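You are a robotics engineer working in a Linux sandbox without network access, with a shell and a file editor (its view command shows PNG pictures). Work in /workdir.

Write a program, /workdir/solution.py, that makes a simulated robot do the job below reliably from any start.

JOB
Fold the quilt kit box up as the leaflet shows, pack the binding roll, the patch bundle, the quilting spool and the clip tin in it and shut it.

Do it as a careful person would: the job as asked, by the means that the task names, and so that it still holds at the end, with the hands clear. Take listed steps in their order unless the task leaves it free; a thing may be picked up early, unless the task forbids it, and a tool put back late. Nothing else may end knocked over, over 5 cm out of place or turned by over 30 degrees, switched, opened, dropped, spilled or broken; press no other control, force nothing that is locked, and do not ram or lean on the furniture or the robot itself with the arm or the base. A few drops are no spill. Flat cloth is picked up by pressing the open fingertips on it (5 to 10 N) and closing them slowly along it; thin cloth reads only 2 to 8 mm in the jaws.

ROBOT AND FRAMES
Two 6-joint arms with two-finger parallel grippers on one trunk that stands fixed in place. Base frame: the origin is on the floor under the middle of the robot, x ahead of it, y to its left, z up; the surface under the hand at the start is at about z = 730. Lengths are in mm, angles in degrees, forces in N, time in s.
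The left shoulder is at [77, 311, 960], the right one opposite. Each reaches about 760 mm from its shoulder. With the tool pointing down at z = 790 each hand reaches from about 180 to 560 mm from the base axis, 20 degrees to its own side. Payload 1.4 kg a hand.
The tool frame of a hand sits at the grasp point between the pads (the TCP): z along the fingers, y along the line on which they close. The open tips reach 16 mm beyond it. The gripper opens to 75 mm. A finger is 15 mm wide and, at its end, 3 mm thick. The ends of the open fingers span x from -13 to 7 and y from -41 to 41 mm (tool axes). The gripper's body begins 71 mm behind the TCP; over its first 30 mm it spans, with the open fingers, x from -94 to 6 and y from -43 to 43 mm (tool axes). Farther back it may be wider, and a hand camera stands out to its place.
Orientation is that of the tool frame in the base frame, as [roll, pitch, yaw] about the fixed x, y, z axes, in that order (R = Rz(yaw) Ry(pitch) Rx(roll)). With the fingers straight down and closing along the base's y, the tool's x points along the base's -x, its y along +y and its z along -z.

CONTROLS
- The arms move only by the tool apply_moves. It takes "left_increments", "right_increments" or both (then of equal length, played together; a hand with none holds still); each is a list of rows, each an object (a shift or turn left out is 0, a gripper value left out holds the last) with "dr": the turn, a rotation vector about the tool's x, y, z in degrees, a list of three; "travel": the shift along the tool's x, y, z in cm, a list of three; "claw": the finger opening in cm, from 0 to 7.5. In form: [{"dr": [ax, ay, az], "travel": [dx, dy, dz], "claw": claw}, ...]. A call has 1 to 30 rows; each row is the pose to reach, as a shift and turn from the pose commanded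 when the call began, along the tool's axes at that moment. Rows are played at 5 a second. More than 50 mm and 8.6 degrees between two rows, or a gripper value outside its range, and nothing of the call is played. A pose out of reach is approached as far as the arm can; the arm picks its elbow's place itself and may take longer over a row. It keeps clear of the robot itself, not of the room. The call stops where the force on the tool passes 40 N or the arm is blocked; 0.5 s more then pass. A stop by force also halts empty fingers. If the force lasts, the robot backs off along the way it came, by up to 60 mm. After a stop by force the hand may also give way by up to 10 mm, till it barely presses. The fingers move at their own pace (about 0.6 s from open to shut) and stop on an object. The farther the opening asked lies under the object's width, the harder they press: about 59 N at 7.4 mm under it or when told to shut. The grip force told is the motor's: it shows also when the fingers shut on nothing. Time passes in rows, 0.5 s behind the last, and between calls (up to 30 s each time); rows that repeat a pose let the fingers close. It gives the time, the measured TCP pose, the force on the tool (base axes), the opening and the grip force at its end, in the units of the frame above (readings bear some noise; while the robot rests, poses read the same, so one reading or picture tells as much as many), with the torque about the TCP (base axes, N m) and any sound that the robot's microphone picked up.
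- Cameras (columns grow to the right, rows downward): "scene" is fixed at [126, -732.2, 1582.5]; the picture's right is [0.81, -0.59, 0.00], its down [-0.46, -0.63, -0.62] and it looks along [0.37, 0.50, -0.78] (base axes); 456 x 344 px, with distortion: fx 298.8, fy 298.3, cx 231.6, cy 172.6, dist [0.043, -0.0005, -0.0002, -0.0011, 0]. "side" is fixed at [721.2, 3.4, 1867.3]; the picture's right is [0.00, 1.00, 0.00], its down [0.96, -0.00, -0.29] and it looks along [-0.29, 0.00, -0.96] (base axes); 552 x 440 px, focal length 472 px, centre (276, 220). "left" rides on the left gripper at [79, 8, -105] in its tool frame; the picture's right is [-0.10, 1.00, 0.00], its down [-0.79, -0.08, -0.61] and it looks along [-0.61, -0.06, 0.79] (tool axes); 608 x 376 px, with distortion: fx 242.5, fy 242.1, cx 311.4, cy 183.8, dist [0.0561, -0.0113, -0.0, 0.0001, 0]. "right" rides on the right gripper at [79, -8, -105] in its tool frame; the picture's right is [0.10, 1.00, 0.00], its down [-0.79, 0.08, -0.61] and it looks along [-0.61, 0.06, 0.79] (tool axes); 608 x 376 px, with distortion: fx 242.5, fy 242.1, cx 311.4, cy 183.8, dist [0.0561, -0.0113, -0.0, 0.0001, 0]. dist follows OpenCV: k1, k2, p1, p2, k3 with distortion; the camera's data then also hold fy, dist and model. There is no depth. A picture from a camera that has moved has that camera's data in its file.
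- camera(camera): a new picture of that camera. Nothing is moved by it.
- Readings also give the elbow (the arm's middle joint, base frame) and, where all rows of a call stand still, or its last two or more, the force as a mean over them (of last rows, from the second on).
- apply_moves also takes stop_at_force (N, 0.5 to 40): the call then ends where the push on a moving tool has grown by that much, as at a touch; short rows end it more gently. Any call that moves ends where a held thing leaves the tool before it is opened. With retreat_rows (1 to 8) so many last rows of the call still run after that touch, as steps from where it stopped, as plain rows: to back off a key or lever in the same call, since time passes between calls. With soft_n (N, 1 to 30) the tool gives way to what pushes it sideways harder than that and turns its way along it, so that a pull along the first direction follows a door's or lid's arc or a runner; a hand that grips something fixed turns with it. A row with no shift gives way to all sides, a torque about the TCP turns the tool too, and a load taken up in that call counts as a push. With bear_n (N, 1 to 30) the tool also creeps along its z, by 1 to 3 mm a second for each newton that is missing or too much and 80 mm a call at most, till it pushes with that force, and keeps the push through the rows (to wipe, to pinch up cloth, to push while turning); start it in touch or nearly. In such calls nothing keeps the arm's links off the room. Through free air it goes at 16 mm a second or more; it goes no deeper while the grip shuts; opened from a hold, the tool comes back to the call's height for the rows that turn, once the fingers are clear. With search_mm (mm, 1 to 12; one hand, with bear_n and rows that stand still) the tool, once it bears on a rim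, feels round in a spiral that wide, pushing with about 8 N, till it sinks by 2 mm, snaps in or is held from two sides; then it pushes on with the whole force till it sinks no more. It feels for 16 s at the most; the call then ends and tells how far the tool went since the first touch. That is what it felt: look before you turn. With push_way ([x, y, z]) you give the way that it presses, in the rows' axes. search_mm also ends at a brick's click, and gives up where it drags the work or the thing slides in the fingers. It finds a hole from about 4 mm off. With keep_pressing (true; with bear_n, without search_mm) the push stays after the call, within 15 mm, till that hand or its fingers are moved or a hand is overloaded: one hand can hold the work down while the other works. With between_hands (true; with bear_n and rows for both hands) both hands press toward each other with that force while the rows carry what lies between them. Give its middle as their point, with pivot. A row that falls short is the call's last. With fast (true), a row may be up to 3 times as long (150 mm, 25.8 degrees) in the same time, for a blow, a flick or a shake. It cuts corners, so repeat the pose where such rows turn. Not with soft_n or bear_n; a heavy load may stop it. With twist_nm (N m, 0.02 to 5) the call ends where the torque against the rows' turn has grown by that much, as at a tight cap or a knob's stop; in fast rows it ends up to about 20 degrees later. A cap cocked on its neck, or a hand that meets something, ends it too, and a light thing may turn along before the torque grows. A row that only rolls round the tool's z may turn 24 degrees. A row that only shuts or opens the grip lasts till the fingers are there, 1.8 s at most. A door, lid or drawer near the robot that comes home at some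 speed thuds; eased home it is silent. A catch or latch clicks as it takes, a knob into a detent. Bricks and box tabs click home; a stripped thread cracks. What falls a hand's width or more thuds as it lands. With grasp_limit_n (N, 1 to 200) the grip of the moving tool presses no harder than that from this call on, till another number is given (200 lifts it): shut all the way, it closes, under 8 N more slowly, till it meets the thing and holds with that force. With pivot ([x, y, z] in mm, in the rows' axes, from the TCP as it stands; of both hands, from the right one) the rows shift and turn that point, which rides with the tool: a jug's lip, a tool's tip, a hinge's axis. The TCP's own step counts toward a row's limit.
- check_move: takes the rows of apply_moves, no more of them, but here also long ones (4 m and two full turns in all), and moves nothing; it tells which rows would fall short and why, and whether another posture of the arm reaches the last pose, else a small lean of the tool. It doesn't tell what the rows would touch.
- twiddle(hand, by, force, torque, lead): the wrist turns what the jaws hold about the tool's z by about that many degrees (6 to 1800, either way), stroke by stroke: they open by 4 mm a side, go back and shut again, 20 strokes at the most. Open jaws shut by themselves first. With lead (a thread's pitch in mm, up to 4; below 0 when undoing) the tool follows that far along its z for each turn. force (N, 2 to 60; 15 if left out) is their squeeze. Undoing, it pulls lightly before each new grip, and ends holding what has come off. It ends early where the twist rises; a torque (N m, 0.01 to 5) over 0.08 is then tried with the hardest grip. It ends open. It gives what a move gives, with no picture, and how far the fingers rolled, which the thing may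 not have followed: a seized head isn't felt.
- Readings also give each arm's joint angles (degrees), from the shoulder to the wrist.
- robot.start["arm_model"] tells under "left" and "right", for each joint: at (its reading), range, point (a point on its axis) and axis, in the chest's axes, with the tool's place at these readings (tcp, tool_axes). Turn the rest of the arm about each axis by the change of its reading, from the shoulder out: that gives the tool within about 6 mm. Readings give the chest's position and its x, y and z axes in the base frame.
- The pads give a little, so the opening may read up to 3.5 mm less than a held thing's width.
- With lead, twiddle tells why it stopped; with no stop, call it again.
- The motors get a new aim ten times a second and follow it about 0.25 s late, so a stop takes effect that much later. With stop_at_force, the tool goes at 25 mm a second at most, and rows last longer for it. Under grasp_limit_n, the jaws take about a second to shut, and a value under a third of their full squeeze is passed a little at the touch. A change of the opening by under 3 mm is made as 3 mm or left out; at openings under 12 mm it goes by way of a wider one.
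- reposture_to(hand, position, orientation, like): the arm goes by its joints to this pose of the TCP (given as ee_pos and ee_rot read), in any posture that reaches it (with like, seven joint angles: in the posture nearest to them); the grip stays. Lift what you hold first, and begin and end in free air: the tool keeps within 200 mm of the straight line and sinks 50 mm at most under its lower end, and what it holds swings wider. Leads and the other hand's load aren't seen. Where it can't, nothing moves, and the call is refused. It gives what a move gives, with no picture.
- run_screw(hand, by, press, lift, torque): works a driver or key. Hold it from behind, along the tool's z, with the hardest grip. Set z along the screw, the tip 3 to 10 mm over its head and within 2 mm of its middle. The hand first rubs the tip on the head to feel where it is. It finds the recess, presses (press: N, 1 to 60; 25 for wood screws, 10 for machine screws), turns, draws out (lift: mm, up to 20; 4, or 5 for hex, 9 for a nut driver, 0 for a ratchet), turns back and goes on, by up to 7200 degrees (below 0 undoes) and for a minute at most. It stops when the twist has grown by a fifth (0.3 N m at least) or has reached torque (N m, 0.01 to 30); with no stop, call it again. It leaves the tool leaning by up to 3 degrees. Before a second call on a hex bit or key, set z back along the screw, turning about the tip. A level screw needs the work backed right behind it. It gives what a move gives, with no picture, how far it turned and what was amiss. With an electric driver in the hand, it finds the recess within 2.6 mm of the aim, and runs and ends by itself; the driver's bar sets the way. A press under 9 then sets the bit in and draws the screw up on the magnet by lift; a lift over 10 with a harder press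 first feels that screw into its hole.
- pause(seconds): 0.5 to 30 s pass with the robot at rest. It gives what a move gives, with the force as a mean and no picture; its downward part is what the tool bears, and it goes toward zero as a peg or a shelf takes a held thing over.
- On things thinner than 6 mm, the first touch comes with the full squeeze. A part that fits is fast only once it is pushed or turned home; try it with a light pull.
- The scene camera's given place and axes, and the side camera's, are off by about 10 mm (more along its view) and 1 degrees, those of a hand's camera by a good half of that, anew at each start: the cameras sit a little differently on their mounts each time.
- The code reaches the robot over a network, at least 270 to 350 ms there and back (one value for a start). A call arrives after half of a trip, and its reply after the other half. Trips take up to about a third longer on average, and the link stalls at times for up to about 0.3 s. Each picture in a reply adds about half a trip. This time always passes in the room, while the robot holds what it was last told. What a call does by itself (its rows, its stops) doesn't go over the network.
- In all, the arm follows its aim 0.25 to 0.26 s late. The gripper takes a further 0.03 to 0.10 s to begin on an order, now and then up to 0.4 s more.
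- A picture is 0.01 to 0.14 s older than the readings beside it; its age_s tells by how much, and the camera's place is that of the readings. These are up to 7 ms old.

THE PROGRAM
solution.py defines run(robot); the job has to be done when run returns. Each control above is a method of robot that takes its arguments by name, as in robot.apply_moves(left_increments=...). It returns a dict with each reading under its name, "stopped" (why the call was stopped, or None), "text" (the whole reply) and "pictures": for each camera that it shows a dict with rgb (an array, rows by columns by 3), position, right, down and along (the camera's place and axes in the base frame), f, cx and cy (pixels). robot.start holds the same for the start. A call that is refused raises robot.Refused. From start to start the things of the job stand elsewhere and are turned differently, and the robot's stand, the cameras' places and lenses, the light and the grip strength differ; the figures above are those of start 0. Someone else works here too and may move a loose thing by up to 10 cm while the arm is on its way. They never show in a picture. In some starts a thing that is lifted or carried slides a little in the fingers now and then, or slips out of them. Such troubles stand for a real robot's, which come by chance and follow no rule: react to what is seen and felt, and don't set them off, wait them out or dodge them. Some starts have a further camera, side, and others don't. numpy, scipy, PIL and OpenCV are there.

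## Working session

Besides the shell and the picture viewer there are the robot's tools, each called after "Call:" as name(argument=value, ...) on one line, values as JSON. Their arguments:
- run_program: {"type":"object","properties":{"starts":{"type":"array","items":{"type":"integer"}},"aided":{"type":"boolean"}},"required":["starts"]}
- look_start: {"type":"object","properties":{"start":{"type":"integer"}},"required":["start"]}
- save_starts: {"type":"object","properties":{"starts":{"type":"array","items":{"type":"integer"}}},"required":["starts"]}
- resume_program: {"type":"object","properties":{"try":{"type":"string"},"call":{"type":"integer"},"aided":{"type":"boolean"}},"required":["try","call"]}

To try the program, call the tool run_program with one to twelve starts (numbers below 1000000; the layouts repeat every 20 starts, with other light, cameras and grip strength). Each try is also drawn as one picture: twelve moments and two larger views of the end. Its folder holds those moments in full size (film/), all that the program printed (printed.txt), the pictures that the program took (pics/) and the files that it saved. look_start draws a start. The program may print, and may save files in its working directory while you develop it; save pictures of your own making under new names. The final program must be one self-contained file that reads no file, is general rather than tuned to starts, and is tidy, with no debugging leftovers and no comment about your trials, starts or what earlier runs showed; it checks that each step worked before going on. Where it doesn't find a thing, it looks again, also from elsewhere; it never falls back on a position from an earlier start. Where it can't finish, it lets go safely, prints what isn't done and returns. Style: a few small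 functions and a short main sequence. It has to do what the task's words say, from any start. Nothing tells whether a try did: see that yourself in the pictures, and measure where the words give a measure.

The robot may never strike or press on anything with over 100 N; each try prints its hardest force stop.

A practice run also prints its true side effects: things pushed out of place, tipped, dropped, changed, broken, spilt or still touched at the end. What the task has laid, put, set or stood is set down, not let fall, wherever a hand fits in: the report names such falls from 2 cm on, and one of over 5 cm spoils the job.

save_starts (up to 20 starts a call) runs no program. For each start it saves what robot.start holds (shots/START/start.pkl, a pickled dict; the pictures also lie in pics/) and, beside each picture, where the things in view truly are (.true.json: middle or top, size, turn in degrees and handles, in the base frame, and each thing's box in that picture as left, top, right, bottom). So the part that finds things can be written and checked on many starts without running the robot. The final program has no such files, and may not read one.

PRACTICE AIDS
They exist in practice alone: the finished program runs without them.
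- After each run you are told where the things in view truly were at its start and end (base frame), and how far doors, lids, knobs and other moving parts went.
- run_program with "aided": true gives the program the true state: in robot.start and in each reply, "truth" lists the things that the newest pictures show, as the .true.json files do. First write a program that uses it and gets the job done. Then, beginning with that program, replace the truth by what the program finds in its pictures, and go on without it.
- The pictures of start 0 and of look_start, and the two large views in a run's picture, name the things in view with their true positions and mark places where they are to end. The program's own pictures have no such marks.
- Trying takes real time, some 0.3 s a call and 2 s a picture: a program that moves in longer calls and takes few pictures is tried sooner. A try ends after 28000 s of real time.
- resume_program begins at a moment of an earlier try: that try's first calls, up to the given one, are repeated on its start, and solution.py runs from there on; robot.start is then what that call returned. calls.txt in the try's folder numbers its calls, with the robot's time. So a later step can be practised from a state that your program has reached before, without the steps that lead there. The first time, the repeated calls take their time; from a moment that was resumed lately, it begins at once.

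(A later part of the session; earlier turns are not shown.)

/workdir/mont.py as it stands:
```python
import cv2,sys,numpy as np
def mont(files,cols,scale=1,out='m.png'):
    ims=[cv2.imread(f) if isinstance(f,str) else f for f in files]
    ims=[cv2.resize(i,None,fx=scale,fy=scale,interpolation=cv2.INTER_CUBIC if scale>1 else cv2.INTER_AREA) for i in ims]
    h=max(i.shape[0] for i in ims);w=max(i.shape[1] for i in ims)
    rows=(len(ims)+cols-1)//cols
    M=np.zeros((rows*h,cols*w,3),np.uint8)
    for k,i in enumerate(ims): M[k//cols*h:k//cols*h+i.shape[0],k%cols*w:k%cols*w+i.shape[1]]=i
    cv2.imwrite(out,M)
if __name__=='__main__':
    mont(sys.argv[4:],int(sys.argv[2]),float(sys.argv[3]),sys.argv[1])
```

View /workdir/m.png

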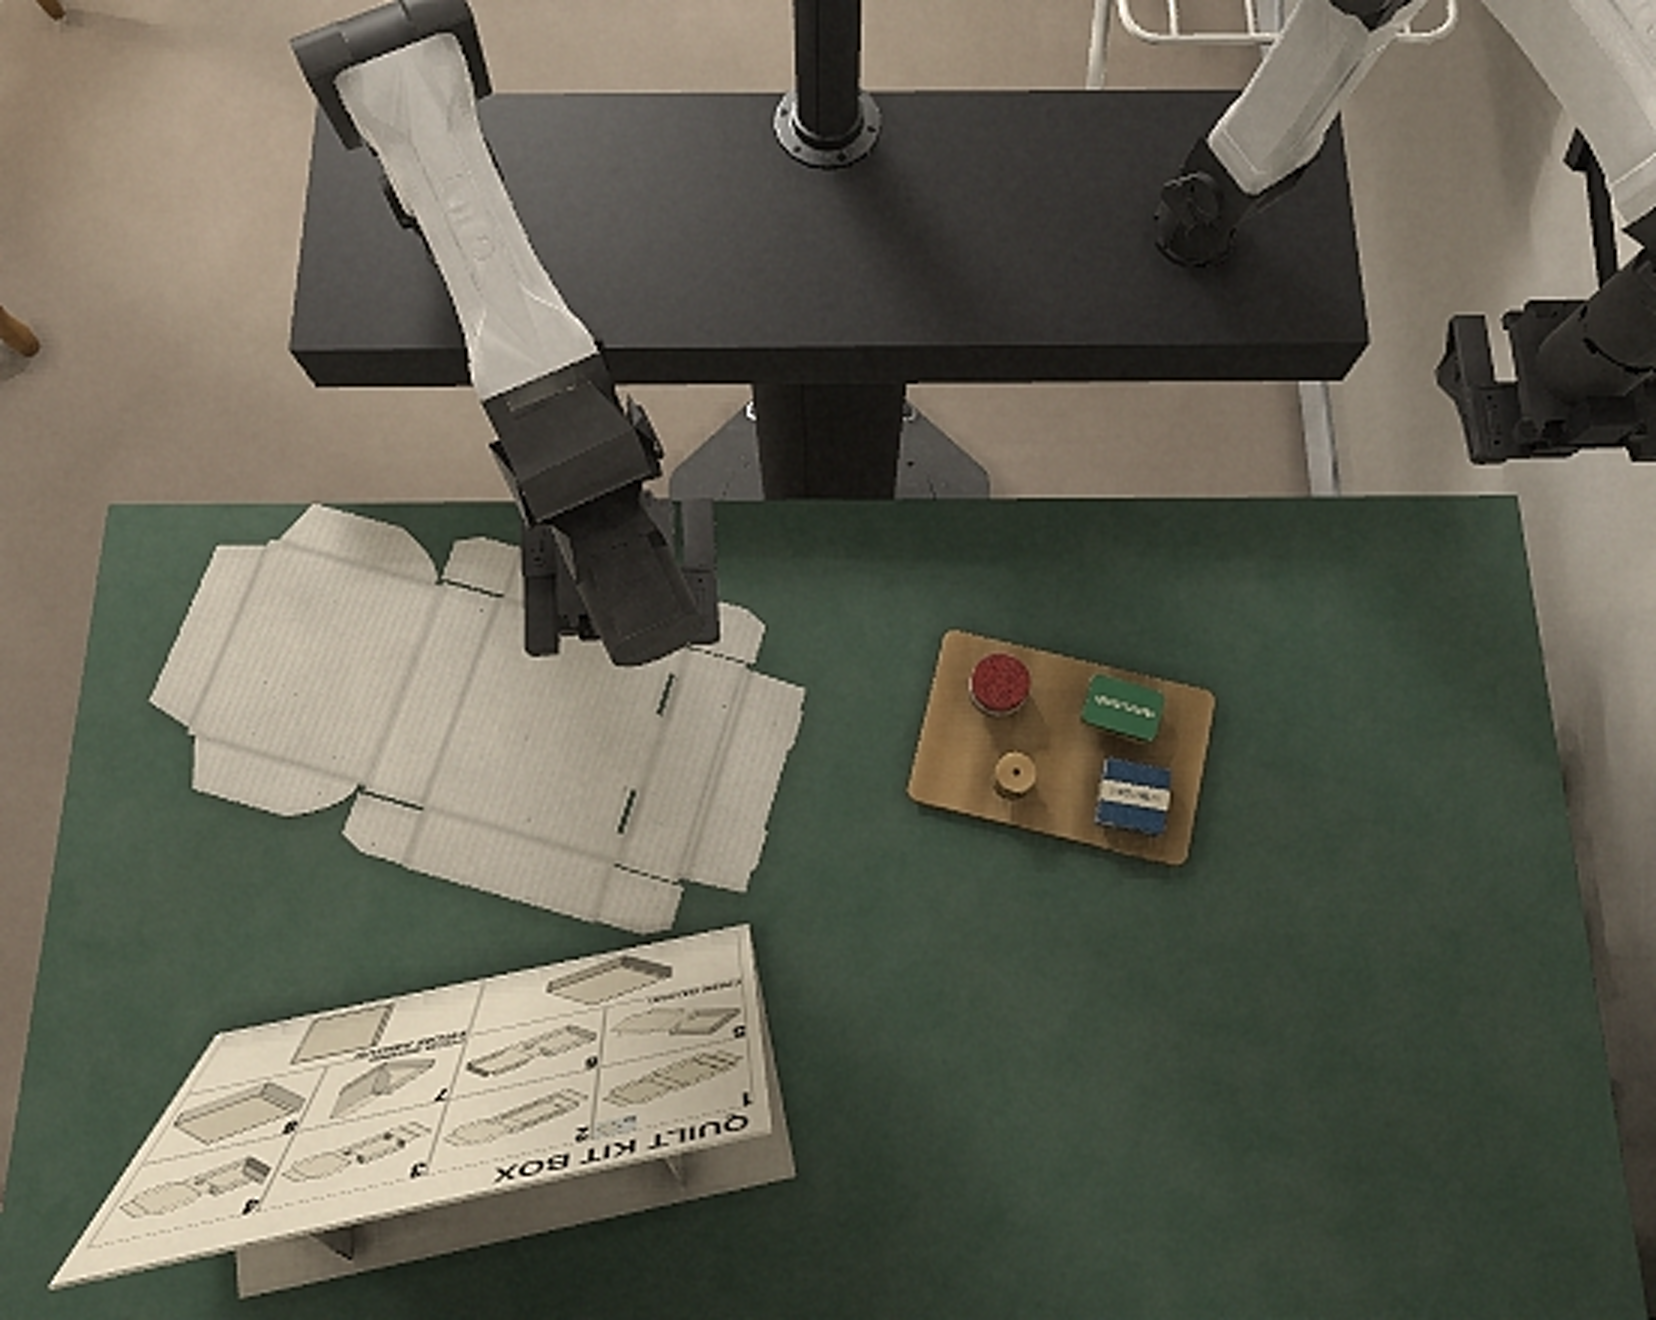

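View /workdir/m2.png

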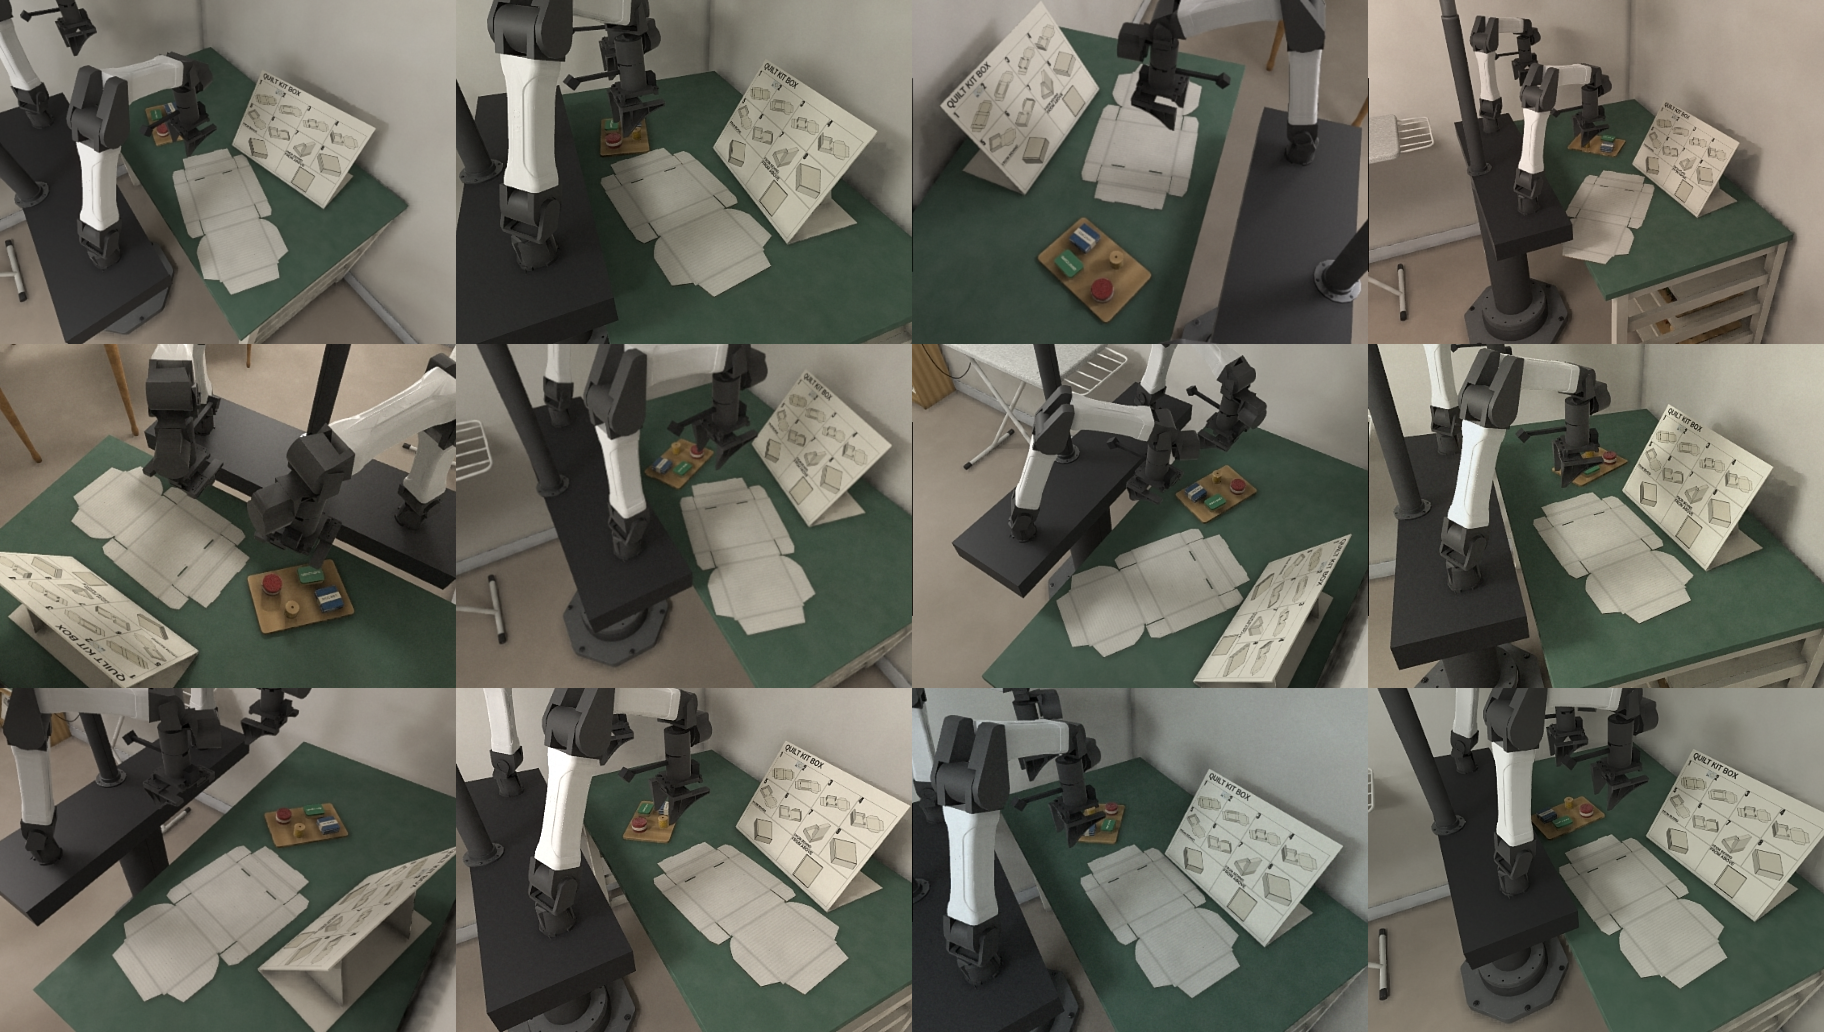

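```bash
cd /workdir; python3 - <<'E'
import json,pickle,numpy as np
for s in range(20):
    d=pickle.load(open(f'shots/{s}/start.pkl','rb'))
    p=d['pictures']
    print(s,d['left_ee_pos'],d['right_ee_pos'],d['left_ee_rot'],d['right_ee_rot'],list(p),p['scene']['position'],p['scene']['rgb'].shape,p['scene']['f'],p['right']['rgb'].shape,p['right']['f'], p['side']['position'] if 'side' in p else None, d['chest position'])
print({k:v for k,v in p['right'].items() if k!='rgb'})
names=set()
for s in range(20):
    for c in ['scene','side','left','right']:
        try:
            for t in json.load(open(f'shots/{s}/pics/000_{c}.true.json'))['things']: names.add(t['name'])
        except Exception as e: print(e)
print(names)
for t in json.load(open(f'shots/10/pics/000_scene.true.json'))['things']: print(t)
E
```

```text
0 [257.8, 468.0, 997.6] [368.3, -142.4, 940.8] [179.8, -1.0, -179.4] [-179.8, 0.3, -179.1] ['scene', 'right', 'left', 'side'] [ 126.  -732.2 1582.5] (344, 456, 3) 298.8 (376, 608, 3) 242.5 [ 721.2    3.4 1867.3] [0.0, 0.1, 959.7]
1 [309.2, 291.4, 939.6] [271.8, -37.1, 939.6] [179.4, 0.1, 179.9] [-179.6, 0.8, -179.3] ['scene', 'right', 'left', 'side'] [ 160.  -776.8 1358.3] (344, 456, 3) 360.3 (376, 608, 3) 242.5 [ 382.8 -111.9 1773.2] [-0.0, -0.0, 959.9]
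2 [363.2, 463.7, 941.8] [356.8, -264.9, 939.8] [179.1, 0.4, -179.2] [179.2, 0.0, -179.7] ['scene', 'right', 'left', 'side'] [ 208.8  463.6 1733.4] (344, 456, 3) 458.8 (376, 608, 3) 242.5 [ 770.4  -92.2 1874.7] [0.1, -0.0, 960.1]
3 [240.1, 490.4, 983.6] [310.1, -115.7, 969.4] [179.5, -0.3, -179.4] [179.3, -0.4, -179.1] ['scene', 'right', 'left', 'side'] [ -168.6 -1479.8  1756.8] (344, 456, 3) 458.8 (376, 608, 3) 242.5 [  -3.7 -324.5 2195.9] [-0.0, -0.1, 960.0]
4 [311.3, 116.3, 987.0] [302.2, -136.5, 999.7] [-179.7, -0.1, 179.3] [179.4, -0.4, -179.2] ['scene', 'right', 'left', 'side'] [ 709.7  213.  1605.3] (344, 456, 3) 380.2 (376, 608, 3) 242.5 [-304.9 -632.6 1880.4] [0.2, -0.1, 959.9]
5 [367.0, 458.8, 942.4] [311.1, -244.6, 1003.6] [179.2, 0.5, -179.3] [-180.0, -0.1, -179.7] ['scene', 'right', 'left', 'side'] [ -21.2 -792.3 1527.6] (344, 456, 3) 342.3 (376, 608, 3) 242.5 [ 423.9 -237.3 1910.3] [0.0, 0.2, 960.0]
6 [328.4, 223.4, 941.0] [266.8, -34.8, 940.7] [179.4, 0.5, 179.4] [179.2, -0.5, -179.0] ['scene', 'right', 'left', 'side'] [ 760.1 -733.2 1872.1] (344, 456, 3) 458.8 (376, 608, 3) 242.5 [ 196.1  -74.1 1772.8] [-0.0, -0.1, 959.9]
7 [211.7, 514.1, 981.3] [322.7, -74.2, 940.9] [179.7, -0.5, -179.4] [179.5, -0.3, -179.2] ['scene', 'right', 'left', 'side'] [  116.5 -1041.4  1540.6] (344, 456, 3) 458.8 (376, 608, 3) 242.5 [ 578.2   87.  1825.2] [0.1, -0.0, 960.0]
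8 [300.8, 255.7, 1010.2] [267.5, -56.8, 993.0] [-179.7, -0.1, 179.6] [-179.5, 0.4, -179.1] ['scene', 'right', 'left', 'side'] [ 804.1 -514.8 1578. ] (344, 456, 3) 375.7 (376, 608, 3) 242.5 [ 251.1   52.5 1791.8] [-0.0, 0.1, 960.0]
9 [301.9, 147.1, 985.6] [364.2, -146.2, 940.6] [179.6, 0.7, 179.2] [179.1, -0.2, -179.2] ['scene', 'right', 'left', 'side'] [  61.  -837.  1410.4] (344, 456, 3) 361.1 (376, 608, 3) 242.5 [ 775.6 -453.1 2050.1] [0.2, -0.1, 960.0]
10 [332.4, 214.9, 977.2] [321.6, -80.5, 940.9] [-180.0, 0.2, 179.6] [179.2, -0.1, -179.1] ['scene', 'right', 'left', 'side'] [ 149.  -756.8 1473. ] (344, 456, 3) 325.7 (376, 608, 3) 242.5 [ 224.1 -212.1 1760.8] [-0.1, 0.1, 959.9]
11 [316.4, 100.9, 941.8] [331.8, -213.2, 972.6] [-179.6, 0.0, 179.2] [179.3, -0.2, -179.6] ['scene', 'right', 'left', 'side'] [  21.3 -860.  1448.8] (344, 456, 3) 335.9 (376, 608, 3) 242.5 [ 586.1 -339.7 1704.5] [0.1, 0.1, 960.0]
12 [310.3, 119.0, 966.7] [301.9, -140.1, 979.6] [-179.6, -0.1, 179.2] [179.2, -0.4, -179.5] ['scene', 'right', 'left', 'side'] [ -71.8 -854.2 1356.4] (344, 456, 3) 375.7 (376, 608, 3) 242.5 [ 506.  -370.2 2128.4] [0.0, 0.1, 960.0]
13 [259.0, 461.6, 974.9] [313.9, -103.6, 940.6] [-179.7, -1.3, -179.3] [179.3, -0.3, -179.1] ['scene', 'right', 'left', 'side'] [  -43.9 -1447.3  1735.6] (344, 456, 3) 458.8 (376, 608, 3) 242.5 [ 727.5  226.6 1792. ] [0.1, 0.0, 960.1]
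14 [243.4, 486.9, 1011.2] [308.5, -119.9, 941.8] [179.5, -0.5, -179.3] [179.5, -0.4, -179.3] ['scene', 'right', 'left', 'side'] [ 248.4 -676.1 1605.1] (344, 456, 3) 295.5 (376, 608, 3) 242.5 [ 256.5   60.8 1870.4] [-0.0, -0.0, 960.0]
15 [234.5, 493.7, 980.5] [324.4, -73.0, 940.5] [179.5, -0.4, -179.4] [-180.0, 0.3, -179.1] ['scene', 'right', 'left', 'side'] [ 650.9 -572.8 1642. ] (344, 456, 3) 320.5 (376, 608, 3) 242.5 [ 171.2 -100.2 1835.9] [-0.1, -0.2, 959.8]
16 [304.9, 129.0, 1010.4] [258.1, -82.6, 982.9] [-179.1, -0.3, 179.1] [-179.9, -0.1, -179.1] ['scene', 'right', 'left', 'side'] [ 182.1 -800.9 1416.8] (344, 456, 3) 334.7 (376, 608, 3) 242.5 [ 693.9  -94.1 1699.4] [0.2, 0.1, 960.2]
17 [297.4, 554.9, 941.7] [314.4, -102.0, 940.9] [179.1, 0.3, -179.2] [179.3, -0.3, -179.1] ['scene', 'right', 'left', 'side'] [-220.9 -630.4 2014. ] (344, 456, 3) 420.8 (376, 608, 3) 242.5 [  33.   269.2 1869.1] [0.1, 0.1, 960.1]
18 [327.1, 223.0, 1008.0] [316.0, -95.5, 940.5] [-180.0, 0.3, 179.6] [179.3, -0.3, -179.0] ['scene', 'right', 'left', 'side'] [ 430.8 -834.8 1443.1] (344, 456, 3) 314.4 (376, 608, 3) 242.5 [ 188.  -304.1 1752.5] [0.1, -0.2, 960.0]
19 [338.1, 506.2, 941.7] [250.1, -108.1, 1013.9] [179.1, 0.3, -179.1] [179.4, -0.5, -179.6] ['scene', 'right', 'left', 'side'] [ 203.2 -810.5 1530.2] (344, 456, 3) 323.7 (376, 608, 3) 242.5 [ 526.2 -132.4 1916.5] [0.1, -0.1, 960.1]
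{'position': array([ 172.6, -118. , 1119.3]), 'right': array([-0.1066,  0.9942,  0.0113]), 'down': array([0.7907, 0.0779, 0.6072]), 'along': array([ 0.6028,  0.0737, -0.7945]), 'f': 242.5, 'cx': 311.4, 'cy': 183.8, 'fy': 242.1, 'dist': array([ 0.0561, -0.0113, -0.    ,  0.0001,  0.    ]), 'model': 'radial', 'age_s': 0.039}
{'quilt kit box left back ear', 'patch bundle', 'quilt kit box back wall', 'quilt kit box right front ear', 'clip tin', 'quilting spool', 'quilt kit box left front ear', 'quilt kit box lid', 'quilt kit box front wall', 'quilt kit box right side', 'quilt kit box inside', 'parts board', 'quilt kit box inner wall', 'quilt kit box', 'binding roll', 'quilt kit box wall top', 'quilt kit box right lid wing', 'quilt kit box left side', 'quilt kit box right back ear'}
{'name': 'quilt kit box', 'centre': [486.0, -195.0, 731.0], 'size': [187.0, 168.0, 3.0], 'yaw': -180.0, 'tilt': 0, 'foot_top_z': [730.0, 733.0], 'box': [188, 173, 272, 236]}
{'name': 'binding roll', 'centre': [595.0, 198.0, 753.0], 'size': [48.0, 48.0, 30.0], 'yaw': 142.0, 'tilt': 0, 'foot_top_z': [738.0, 768.0], 'box': [193, 114, 206, 127]}
{'name': 'quilt kit box inside', 'top': [486.0, -196.0, 733.0], 'size': [160.0, 131.0], 'yaw': -180.0}
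{'name': 'patch bundle', 'centre': [468.0, 139.0, 749.0], 'size': [52.0, 53.0, 21.0], 'yaw': 146.0, 'tilt': 0, 'foot_top_z': [738.0, 759.0], 'box': [170, 136, 185, 148]}
{'name': 'quilting spool', 'centre': [522.0, 221.0, 755.0], 'size': [32.0, 32.0, 34.0], 'yaw': 142.0, 'tilt': 0, 'foot_top_z': [738.0, 772.0], 'box': [175, 119, 184, 127]}
{'name': 'clip tin', 'centre': [537.0, 113.0, 747.0], 'size': [43.0, 61.0, 19.0], 'yaw': 139.0, 'tilt': 0, 'foot_top_z': [738.0, 757.0], 'box': [189, 131, 204, 146]}
{'name': 'quilt kit box right front ear', 'centre': [367.0, -85.0, 731.0], 'handles': [[371.0, -62.0, 731.0]], 'moves': 'turns', 'axis': [1.0, 0.0, 0.0], 'pivot': [366.0, -114.0, 731.0], 'now': -0.0, 'shut_open': [90.0, 0.0], 'box': [169, 186, 188, 204]}
{'name': 'quilt kit box right side', 'centre': [367.0, -195.0, 731.0], 'moves': 'turns', 'axis': [0.0, 1.0, 0.0], 'pivot': [392.0, -195.0, 731.0], 'now': 0.0, 'shut_open': [90.0, 0.0], 'box': [173, 197, 216, 244]}
{'name': 'quilt kit box front wall', 'centre': [486.0, -85.0, 731.0], 'moves': 'turns', 'axis': [1.0, 0.0, 0.0], 'pivot': [486.0, -110.0, 731.0], 'now': -0.0, 'shut_open': [90.0, 0.0], 'box': [181, 165, 240, 196]}
{'name': 'quilt kit box wall top', 'centre': [486.0, -57.0, 731.0], 'moves': 'turns', 'axis': [1.0, 0.0, 0.0], 'pivot': [486.0, -60.0, 731.0], 'now': -0.0, 'shut_open': [90.0, 0.0], 'box': [181, 164, 232, 186]}
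{'name': 'quilt kit box inner wall', 'centre': [485.0, -29.0, 731.0], 'handles': [[485.0, -12.0, 731.0]], 'moves': 'turns', 'axis': [1.0, 0.0, 0.0], 'pivot': [486.0, -54.0, 731.0], 'now': -0.0, 'shut_open': [90.0, 0.0], 'box': [175, 157, 230, 185]}
{'name': 'quilt kit box right back ear', 'centre': [368.0, -304.0, 731.0], 'handles': [[372.0, -325.0, 731.0]], 'moves': 'turns', 'axis': [-1.0, 0.0, 0.0], 'pivot': [367.0, -276.0, 731.0], 'now': 0.0, 'shut_open': [90.0, 0.0], 'box': [200, 235, 225, 258]}
{'name': 'parts board', 'centre': [532.0, 168.0, 734.0], 'size': [150.0, 230.0, 8.0], 'yaw': 142.0, 'tilt': 0, 'foot_top_z': [730.0, 738.0], 'box': [165, 116, 212, 156]}
{'name': 'quilt kit box back wall', 'centre': [486.0, -304.0, 731.0], 'moves': 'turns', 'axis': [-1.0, 0.0, 0.0], 'pivot': [486.0, -279.0, 731.0], 'now': -0.0, 'shut_open': [90.0, 0.0], 'box': [216, 208, 283, 249]}
{'name': 'quilt kit box left front ear', 'centre': [604.0, -84.0, 731.0], 'handles': [[594.0, -61.0, 731.0]], 'moves': 'turns', 'axis': [1.0, 0.0, 0.0], 'pivot': [605.0, -113.0, 731.0], 'now': -0.0, 'shut_open': [90.0, 0.0], 'box': [232, 160, 252, 173]}
{'name': 'quilt kit box left side', 'centre': [605.0, -194.0, 731.0], 'moves': 'turns', 'axis': [0.0, -1.0, 0.0], 'pivot': [579.0, -194.0, 731.0], 'now': 0.0, 'shut_open': [90.0, 0.0], 'box': [241, 169, 285, 207]}
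```

```bash
cd /workdir; cat > lib0.py <<'E'
import numpy as np, cv2, json, pickle
from scipy.spatial.transform import Rotation as Rot, Slerp
A=np.array
def rpy(r): return Rot.from_euler('xyz',r,degrees=True).as_matrix()
def rv(v): return Rot.from_rotvec(np.radians(v)).as_matrix()
def torv(R): return np.degrees(Rot.from_matrix(R).as_rotvec())
DOWN=np.diag([-1.,1,-1])
class Arm:
    def __init__(s,robot,side):
        s.r=robot;s.side=side;s.last=robot.start
        s.p=A(robot.start[side+'_ee_pos'],float);s.R=rpy(robot.start[side+'_ee_rot'])
    def rows(s,p,R,step=35,turn=6,n=1):
        v=torv(s.R.T@R);d=s.R.T@(A(p,float)-s.p)
        n=max(n,int(np.ceil(max(np.linalg.norm(d)/step,np.linalg.norm(v)/turn))))
        return [dict(dr=list(v*k/n),travel=list(d*k/n/10)) for k in range(1,n+1)]
    def go(s,p,R=None,claw=None,**k):
        R=s.R if R is None else R
        rows=s.rows(p,R,k.pop('step',35))
        if claw is not None:
            for r in rows: r['claw']=claw/10
        o=s.r.apply_moves(**{s.side+'_increments':rows},**k)
        s.p=A(p,float);s.R=R;s.last=o
        return o
E
cat lib0.py - > solution.py <<'E'
def run(robot):
    print([m for m in dir(robot) if not m.startswith('__')])
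    R=Arm(robot,'right')
    for t in robot.start['truth']: print(t)
    for p,a in [((480,-200,930),45),((560,-200,900),50),((600,-120,900),55),((600,-300,900),55),((600,-300,840),45),((600,-120,840),45)]:
        o=R.go(p,rv([0,-a,0])@DOWN)
        print(o['text']); print(o.keys(), o['pictures'].keys())
        o=robot.camera(camera='right')
    print(o['text']);print(o.keys())
    o=R.go((400,-200,950),DOWN)
    o=robot.camera(camera='right')
    print(robot.check_move(right_increments=[dict(travel=[-40,0,0])])['text'])
E
```

```text
(no output)
```

Call:
run_program(starts=[10], aided=true)

```text
start 10: the program ran to its end; ended at 18 s after 15 calls; force stops 0; side effects: none; picture: runs/002_start10/film.png
truly, at the start (base frame, mm): quilt kit box middle [486.0, -195.0, 731.0], turned -180.0 degrees; binding roll middle [595.0, 198.0, 753.0], turned 142.0 degrees; quilt kit box inside top [486.0, -196.0, 733.0], turned -180.0 degrees; patch bundle middle [468.0, 139.0, 749.0], turned 146.0 degrees; quilting spool middle [522.0, 221.0, 755.0], turned 142.0 degrees; clip tin middle [537.0, 113.0, 747.0], turned 139.0 degrees; quilt kit box right front ear middle [367.0, -85.0, 731.0], turned to -0.0 degrees (shut 90.0, open 0.0); quilt kit box right side middle [367.0, -195.0, 731.0], turned to 0.0 degrees (shut 90.0, open 0.0); quilt kit box front wall middle [486.0, -85.0, 731.0], turned to -0.0 degrees (shut 90.0, open 0.0); quilt kit box wall top middle [486.0, -57.0, 731.0], turned to -0.0 degrees (shut 90.0, open 0.0); quilt kit box inner wall middle [485.0, -29.0, 731.0], turned to -0.0 degrees (shut 90.0, open 0.0); quilt kit box right back ear middle [368.0, -304.0, 731.0], turned to 0.0 degrees (shut 90.0, open 0.0); parts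 board middle [532.0, 168.0, 734.0], turned 142.0 degrees; quilt kit box back wall middle [486.0, -304.0, 731.0], turned to -0.0 degrees (shut 90.0, open 0.0); quilt kit box left front ear middle [604.0, -84.0, 731.0], turned to -0.0 degrees (shut 90.0, open 0.0); quilt kit box left side middle [605.0, -194.0, 731.0], turned to 0.0 degrees (shut 90.0, open 0.0)
truly, at the end (base frame, mm): quilt kit box middle [486.0, -195.0, 731.0], turned -180.0 degrees; binding roll middle [595.0, 198.0, 753.0], turned 142.0 degrees; quilt kit box inside top [486.0, -196.0, 733.0], turned -180.0 degrees; patch bundle middle [468.0, 139.0, 749.0], turned 146.0 degrees; quilting spool middle [522.0, 221.0, 755.0], turned 142.0 degrees; clip tin middle [537.0, 113.0, 747.0], turned 139.0 degrees; quilt kit box right side middle [367.0, -195.0, 731.0], turned to 0.0 degrees (shut 90.0, open 0.0); quilt kit box right back ear middle [368.0, -304.0, 731.0], turned to 0.0 degrees (shut 90.0, open 0.0); quilt kit box right front ear middle [367.0, -85.0, 731.0], turned to -0.0 degrees (shut 90.0, open 0.0); quilt kit box back wall middle [486.0, -304.0, 731.0], turned to -0.0 degrees (shut 90.0, open 0.0); quilt kit box front wall middle [486.0, -85.0, 731.0], turned to -0.0 degrees (shut 90.0, open 0.0); quilt kit box wall top middle [486.0, -57.0, 731.0], turned to -0.0 degrees (shut 90.0, open 0.0); quilt kit box inner wall middle [485.0, -29.0, 731.0], turned to -0.0 degrees (shut 90.0, open 0.0); quilt kit box left side middle [605.0, -194.0, 731.0], turned to 0.0 degrees (shut 90.0, open 0.0); quilt kit box right lid wing middle [378.0, -411.0, 731.0], turned to 0.0 degrees (shut 90.0, open 0.0); quilt kit box lid middle [487.0, -408.0, 731.0], turned to 0.0 degrees (shut 90.0, open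 0.0)
truly, parts that move: quilt kit box right front ear turns from 90 (shut) to 0 (open) degrees: -0 at the start, -0 to -0 on the way, -0 at the end; quilt kit box right side turns from 90 (shut) to 0 (open) degrees: 0 at the start, 0 to 0 on the way, 0 at the end; quilt kit box front wall turns from 90 (shut) to 0 (open) degrees: -0 at the start, -0 to -0 on the way, -0 at the end; quilt kit box wall top turns from 90 (shut) to 0 (open) degrees: -0 at the start, -0 to -0 on the way, -0 at the end; quilt kit box inner wall turns from 90 (shut) to 0 (open) degrees: -0 at the start, -0 to -0 on the way, -0 at the end; quilt kit box right back ear turns from 90 (shut) to 0 (open) degrees: 0 at the start, 0 to 0 on the way, 0 at the end; quilt kit box back wall turns from 90 (shut) to 0 (open) degrees: -0 at the start, -0 to -0 on the way, -0 at the end; quilt kit box left front ear turns from 90 (shut) to 0 (open) degrees: -0 at the start, -0 to -0 on the way, -0 at the end
left_ee_rot: [-180.0, 0.2, 179.7]
left_force: [1.2, -0.2, 0.2]
left_torque: [0.0, 0.0, 0.0]
left_opening: 75.1
left_gripper_force: 0.1
left_joint angles: [15.1, 12.0, 0.0, 92.0, 75.8, 90.0, 14.7]
left_elbow: [132.1, 281.0, 1218.1]
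right_ee_pos: [600.9, -300.0, 847.8]
right_ee_rot: [180.0, 46.7, 179.2]
right_force: [-8.6, 1.1, -1.2]
right_torque: [0.03, -0.16, -0.1]
right_opening: 75.1
right_gripper_force: 0.0
right_joint angles: [0.1, 36.8, 0.0, 97.2, -0.7, 90.6, 0.6]
right_elbow: [238.0, -299.9, 1171.2]
right joints allow a turn about the tool's z of: [120.0, -120.0]
chest position: [-0.1, 0.1, 959.9]
chest axes: [[1.0, 0.0, 0.0], [0.0, 1.0, 0.0], [0.0, 0.0, 1.0]]
dict_keys(['stopped', 'text', 'clock', 'left_ee_pos', 'left_ee_rot', 'left_force', 'left_torque', 'left_opening', 'left_gripper_force', 'left_joint angles', 'left_elbow', 'right_ee_pos', 'right_ee_rot', 'right_force', 'right_torque', 'right_opening', 'right_gripper_force', 'right_joint angles', 'right_elbow', "right joints allow a turn about the tool's z of", 'chest position', 'chest axes', 'truth', 'pictures']) dict_keys([])
clock: 13.8
left_ee_pos: [332.6, 215.1, 977.2]
left_ee_rot: [-180.0, 0.2, 179.7]
left_force: [0.0, 0.0, -0.9]
left_torque: [0.01, 0.03, -0.02]
left_opening: 75.1
left_gripper_force: 0.0
left_joint angles: [15.1, 12.0, 0.0, 92.0, 75.8, 90.0, 14.7]
left_elbow: [132.1, 281.0, 1218.1]
right_ee_pos: [602.9, -117.1, 854.0]
right_ee_rot: [178.8, 46.8, -178.9]
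right_force: [-9.4, -4.3, 0.4]
right_torque: [-0.02, -0.1, 0.09]
right_opening: 75.1
right_gripper_force: 0.1
right_joint angles: [21.5, 43.4, 0.0, 83.7, 7.7, 103.5, 14.2]
right_elbow: [247.0, -225.9, 1151.9]
right joints allow a turn about the tool's z of: [100.0, -130.0]
chest position: [-0.1, 0.1, 959.9]
chest axes: [[1.0, 0.0, 0.0], [0.0, 1.0, 0.0], [0.0, 0.0, 1.0]]
dict_keys(['stopped', 'text', 'clock', 'left_ee_pos', 'left_ee_rot', 'left_force', 'left_torque', 'left_opening', 'left_gripper_force', 'left_joint angles', 'left_elbow', 'right_ee_pos', 'right_ee_rot', 'right_force', 'right_torque', 'right_opening', 'right_gripper_force', 'right_joint angles', 'right_elbow', "right joints allow a turn about the tool's z of", 'chest position', 'chest axes', 'truth', 'pictures']) dict_keys([])
taken
dict_keys(['stopped', 'text', 'taken', 'truth', 'pictures'])
right hand would fall short: row 1 (row 1: joint 4 at its end (1 is at the shoulder); short by 332.0 mm and 0.0 degrees; no clear posture reaches the last pose from here)
```

```bash
cd /workdir; ls -R runs/002_start10; head -c 2500 runs/002_start10/printed.txt | tail -c 300; grep -E "right_(ee|force)" runs/002_start10/printed.txt | cut -c1-80; cat runs/002_start10/calls.txt | cut -c1-200; python3 mont.py m.png 3 1 runs/002_start10/pics/*right.png
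```

```text
runs/002_start10:
calls.txt
film
film.png
pics
printed.txt
solution.py

runs/002_start10/film:
00_0s.png
01_0s.png
02_7s.png
03_7s.png
04_7s.png
05_7s.png
06_14s.png
07_14s.png
08_14s.png
09_14s.png
10_18s.png
11_18s.png

runs/002_start10/pics:
000_left.json
000_left.png
000_right.json
000_right.png
000_scene.json
000_scene.png
000_side.json
000_side.png
002_right.json
002_right.png
004_right.json
004_right.png
007_right.json
007_right.png
009_right.json
009_right.png
011_right.json
011_right.png
014_right.json
014_right.png
016_right.json
016_right.png
30.0, 738.0]}
{'name': 'quilt kit box back wall', 'centre': [486.0, -304.0, 731.0], 'moves': 'turns', 'axis': [-1.0, 0.0, 0.0], 'pivot': [486.0, -279.0, 731.0], 'now': -0.0, 'shut_open': [90.0, 0.0]}
{'name': 'quilt kit box left front ear', 'centre': [604.0, -84.0, 731.0], 'handles': [[594.0, -61.0,right_ee_pos: [469.1, -198.9, 917.3]
right_ee_rot: [179.7, 41.0, 179.6]
right_force: [6.9, 2.8, 0.1]
dict_keys(['stopped', 'text', 'clock', 'left_ee_pos', 'left_ee_rot', 'left_force
right_ee_pos: [547.5, -197.0, 896.7]
right_ee_rot: [179.9, 48.0, 179.8]
right_force: [-6.9, -0.5, -0.3]
dict_keys(['stopped', 'text', 'clock', 'left_ee_pos', 'left_ee_rot', 'left_force
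right_ee_pos: [592.3, -120.3, 901.5]
right_ee_rot: [-179.8, 54.0, -178.1]
right_force: [-7.7, -3.0, 1.1]
dict_keys(['stopped', 'text', 'clock', 'left_ee_pos', 'left_ee_rot', 'left_force
right_ee_pos: [596.6, -301.7, 883.7]
right_ee_rot: [-179.9, 52.2, 178.2]
right_force: [10.2, 0.6, -1.6]
dict_keys(['stopped', 'text', 'clock', 'left_ee_pos', 'left_ee_rot', 'left_force
right_ee_pos: [600.9, -300.0, 847.8]
right_ee_rot: [180.0, 46.7, 179.2]
right_force: [-8.6, 1.1, -1.2]
dict_keys(['stopped', 'text', 'clock', 'left_ee_pos', 'left_ee_rot', 'left_force
right_ee_pos: [602.9, -117.1, 854.0]
right_ee_rot: [178.8, 46.8, -178.9]
right_force: [-9.4, -4.3, 0.4]
dict_keys(['stopped', 'text', 'clock', 'left_ee_pos', 'left_ee_rot', 'left_force
1 2.4 s apply_moves
2 2.8 s camera
3 4.5 s apply_moves
4 4.9 s camera
5 6.6 s apply_moves
6 7.0 s camera
7 9.2 s apply_moves
8 9.6 s camera
9 11.1 s apply_moves
10 11.5 s camera
11 13.8 s apply_moves
12 14.2 s camera
13 16.9 s apply_moves
14 17.2 s camera
15 17.8 s check_move
```

View /workdir/m.png

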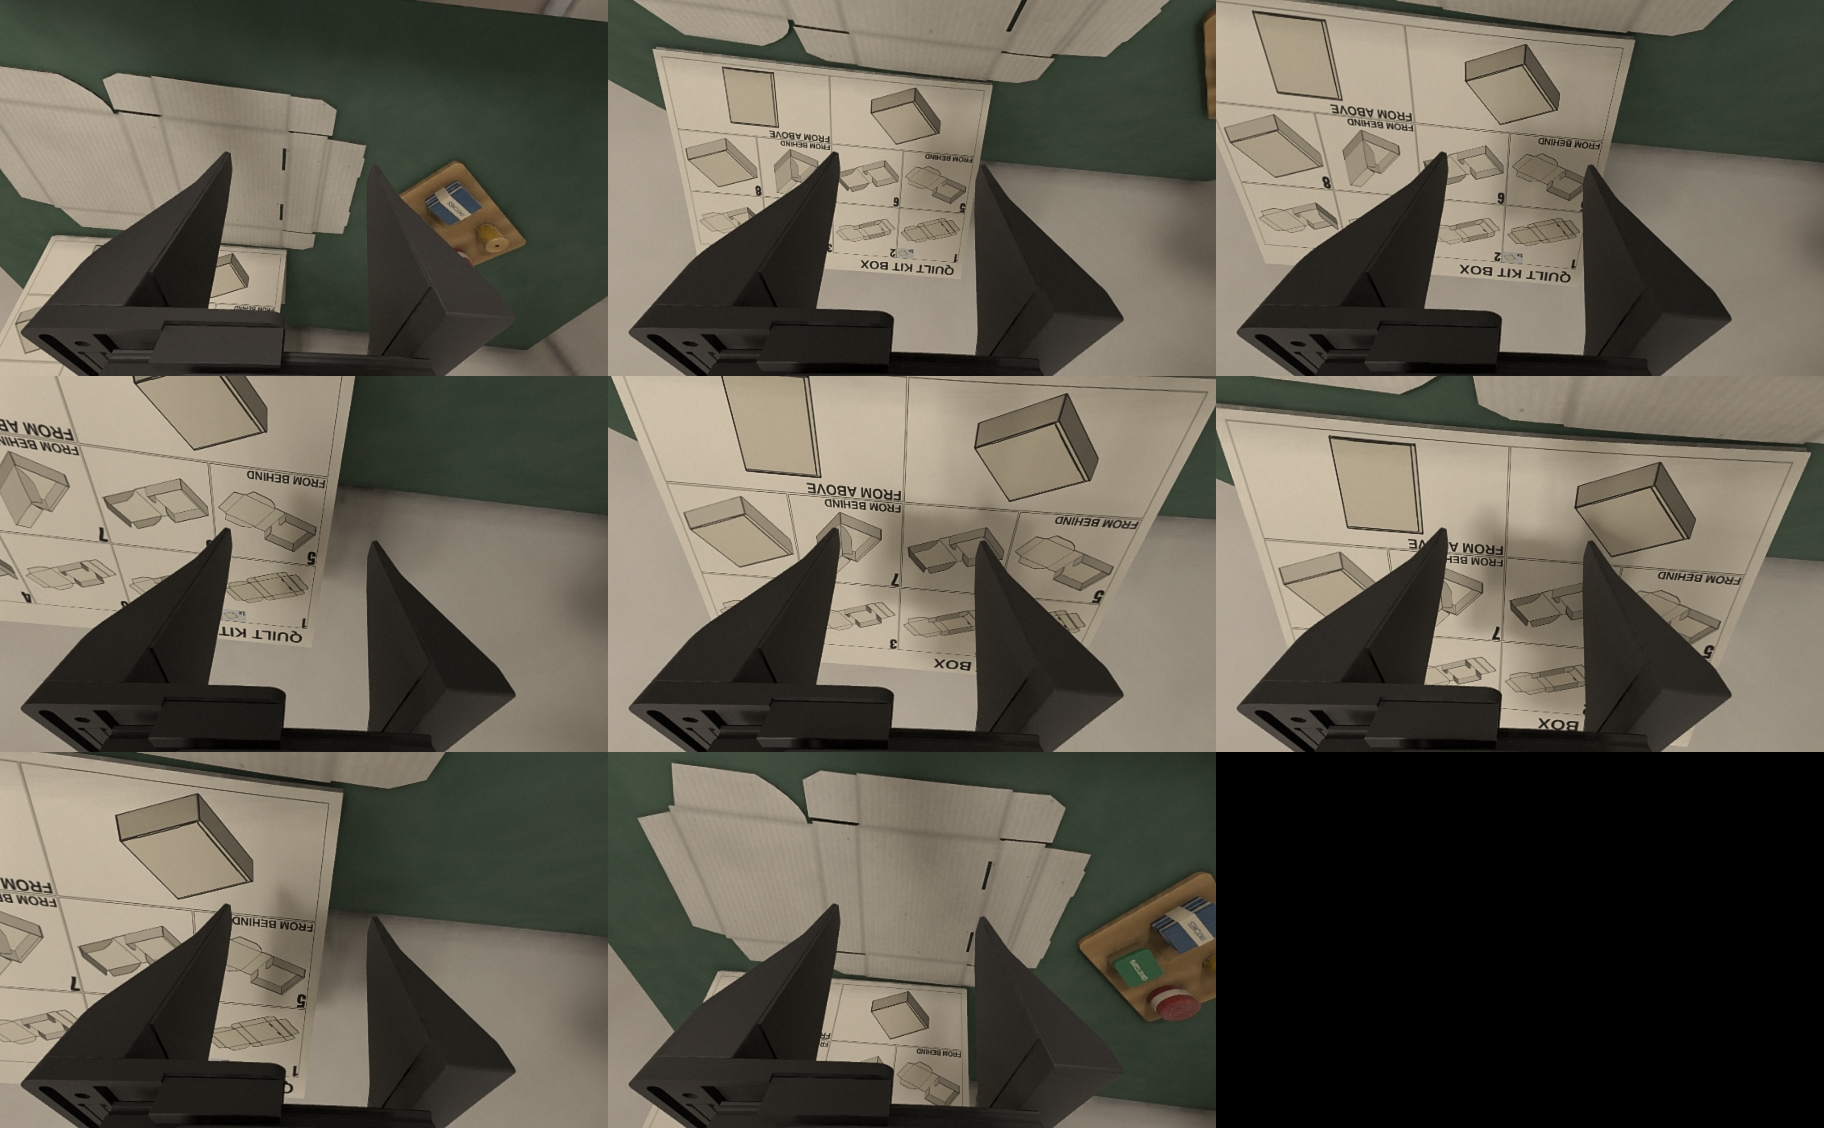

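```bash
cd /workdir; cat lib0.py - > solution.py <<'E'
def run(robot):
    R=Arm(robot,'right')
    for p,a in [((500,-200,1000),45),((720,-170,1060),35),((720,-250,1060),35),((720,-340,1060),35),((720,-430,1060),35),((660,-430,950),35),((660,-340,950),35),((660,-250,950),35),((660,-170,950),35)]:
        o=R.go(p,rv([0,-a,0])@DOWN)
        print(o['right_ee_pos'],o['stopped'])
        o=robot.camera(camera='right')
E
```

```text
(no output)
```

Call:
run_program(starts=[10])

```text
start 10: the program ran to its end; ended at 20 s after 18 calls; force stops 0; side effects: none; picture: runs/003_start10/film.png
truly, at the start (base frame, mm): quilt kit box middle [486.0, -195.0, 731.0], turned -180.0 degrees; binding roll middle [595.0, 198.0, 753.0], turned 142.0 degrees; quilt kit box inside top [486.0, -196.0, 733.0], turned -180.0 degrees; patch bundle middle [468.0, 139.0, 749.0], turned 146.0 degrees; quilting spool middle [522.0, 221.0, 755.0], turned 142.0 degrees; clip tin middle [537.0, 113.0, 747.0], turned 139.0 degrees; quilt kit box right front ear middle [367.0, -85.0, 731.0], turned to -0.0 degrees (shut 90.0, open 0.0); quilt kit box right side middle [367.0, -195.0, 731.0], turned to 0.0 degrees (shut 90.0, open 0.0); quilt kit box front wall middle [486.0, -85.0, 731.0], turned to -0.0 degrees (shut 90.0, open 0.0); quilt kit box wall top middle [486.0, -57.0, 731.0], turned to -0.0 degrees (shut 90.0, open 0.0); quilt kit box inner wall middle [485.0, -29.0, 731.0], turned to -0.0 degrees (shut 90.0, open 0.0); quilt kit box right back ear middle [368.0, -304.0, 731.0], turned to 0.0 degrees (shut 90.0, open 0.0); parts board middle [532.0, 168.0, 734.0], turned 142.0 degrees; quilt kit box back wall middle [486.0, -304.0, 731.0], turned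 to -0.0 degrees (shut 90.0, open 0.0); quilt kit box left front ear middle [604.0, -84.0, 731.0], turned to -0.0 degrees (shut 90.0, open 0.0); quilt kit box left side middle [605.0, -194.0, 731.0], turned to 0.0 degrees (shut 90.0, open 0.0)
truly, at the end (base frame, mm): quilt kit box middle [486.0, -195.0, 731.0], turned -180.0 degrees; binding roll middle [595.0, 198.0, 753.0], turned 142.0 degrees; quilt kit box inside top [486.0, -196.0, 733.0], turned -180.0 degrees; patch bundle middle [468.0, 139.0, 749.0], turned 146.0 degrees; quilting spool middle [522.0, 221.0, 755.0], turned 142.0 degrees; clip tin middle [537.0, 113.0, 747.0], turned 139.0 degrees; quilt kit box left side middle [605.0, -194.0, 731.0], turned to 0.0 degrees (shut 90.0, open 0.0); quilt kit box left front ear middle [604.0, -84.0, 731.0], turned to -0.0 degrees (shut 90.0, open 0.0); quilt kit box front wall middle [486.0, -85.0, 731.0], turned to -0.0 degrees (shut 90.0, open 0.0); quilt kit box wall top middle [486.0, -57.0, 731.0], turned to -0.0 degrees (shut 90.0, open 0.0); quilt kit box left back ear middle [605.0, -303.0, 731.0], turned to 0.0 degrees (shut 90.0, open 0.0); quilt kit box back wall middle [486.0, -304.0, 731.0], turned to -0.0 degrees (shut 90.0, open 0.0); quilt kit box inner wall middle [485.0, -29.0, 731.0], turned to -0.0 degrees (shut 90.0, open 0.0); leaflet middle [737.0, -309.0, 863.0], turned -88.0 degrees; quilt kit box right side middle [367.0, -195.0, 731.0], turned to 0.0 degrees (shut 90.0, open 0.0); quilt kit box right front ear middle [367.0, -85.0, 731.0], turned to -0.0 degrees (shut 90.0, open 0.0)
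truly, parts that move: quilt kit box right front ear turns from 90 (shut) to 0 (open) degrees: -0 at the start, -0 to -0 on the way, -0 at the end; quilt kit box right side turns from 90 (shut) to 0 (open) degrees: 0 at the start, 0 to 0 on the way, 0 at the end; quilt kit box front wall turns from 90 (shut) to 0 (open) degrees: -0 at the start, -0 to -0 on the way, -0 at the end; quilt kit box wall top turns from 90 (shut) to 0 (open) degrees: -0 at the start, -0 to -0 on the way, -0 at the end; quilt kit box inner wall turns from 90 (shut) to 0 (open) degrees: -0 at the start, -0 to -0 on the way, -0 at the end; quilt kit box right back ear turns from 90 (shut) to 0 (open) degrees: 0 at the start, 0 to 0 on the way, 0 at the end; quilt kit box back wall turns from 90 (shut) to 0 (open) degrees: -0 at the start, -0 to -0 on the way, -0 at the end; quilt kit box left front ear turns from 90 (shut) to 0 (open) degrees: -0 at the start, -0 to -0 on the way, -0 at the end
[492.4, -199.1, 988.2] None
[625.5, -177.5, 1039.4] None
[614.5, -265.8, 1018.4] None
[615.2, -355.6, 1020.4] None
[614.7, -426.1, 1038.0] None
[552.4, -416.6, 896.6] None
[562.6, -330.6, 905.8] None
[558.1, -241.0, 904.3] None
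[562.7, -160.4, 927.5] None
```

```bash
cd /workdir; python3 - <<'E'
import cv2,glob
from mont import mont
fs=sorted(glob.glob('runs/003_start10/pics/*right.png'))
print(fs)
mont([cv2.imread(f)[::-1,::-1] for f in [fs[2],fs[3],fs[4],fs[5]]],2,1.6)
E
```

```text
['runs/003_start10/pics/000_right.png', 'runs/003_start10/pics/002_right.png', 'runs/003_start10/pics/004_right.png', 'runs/003_start10/pics/007_right.png', 'runs/003_start10/pics/009_right.png', 'runs/003_start10/pics/012_right.png', 'runs/003_start10/pics/014_right.png', 'runs/003_start10/pics/016_right.png', 'runs/003_start10/pics/019_right.png', 'runs/003_start10/pics/021_right.png']
```

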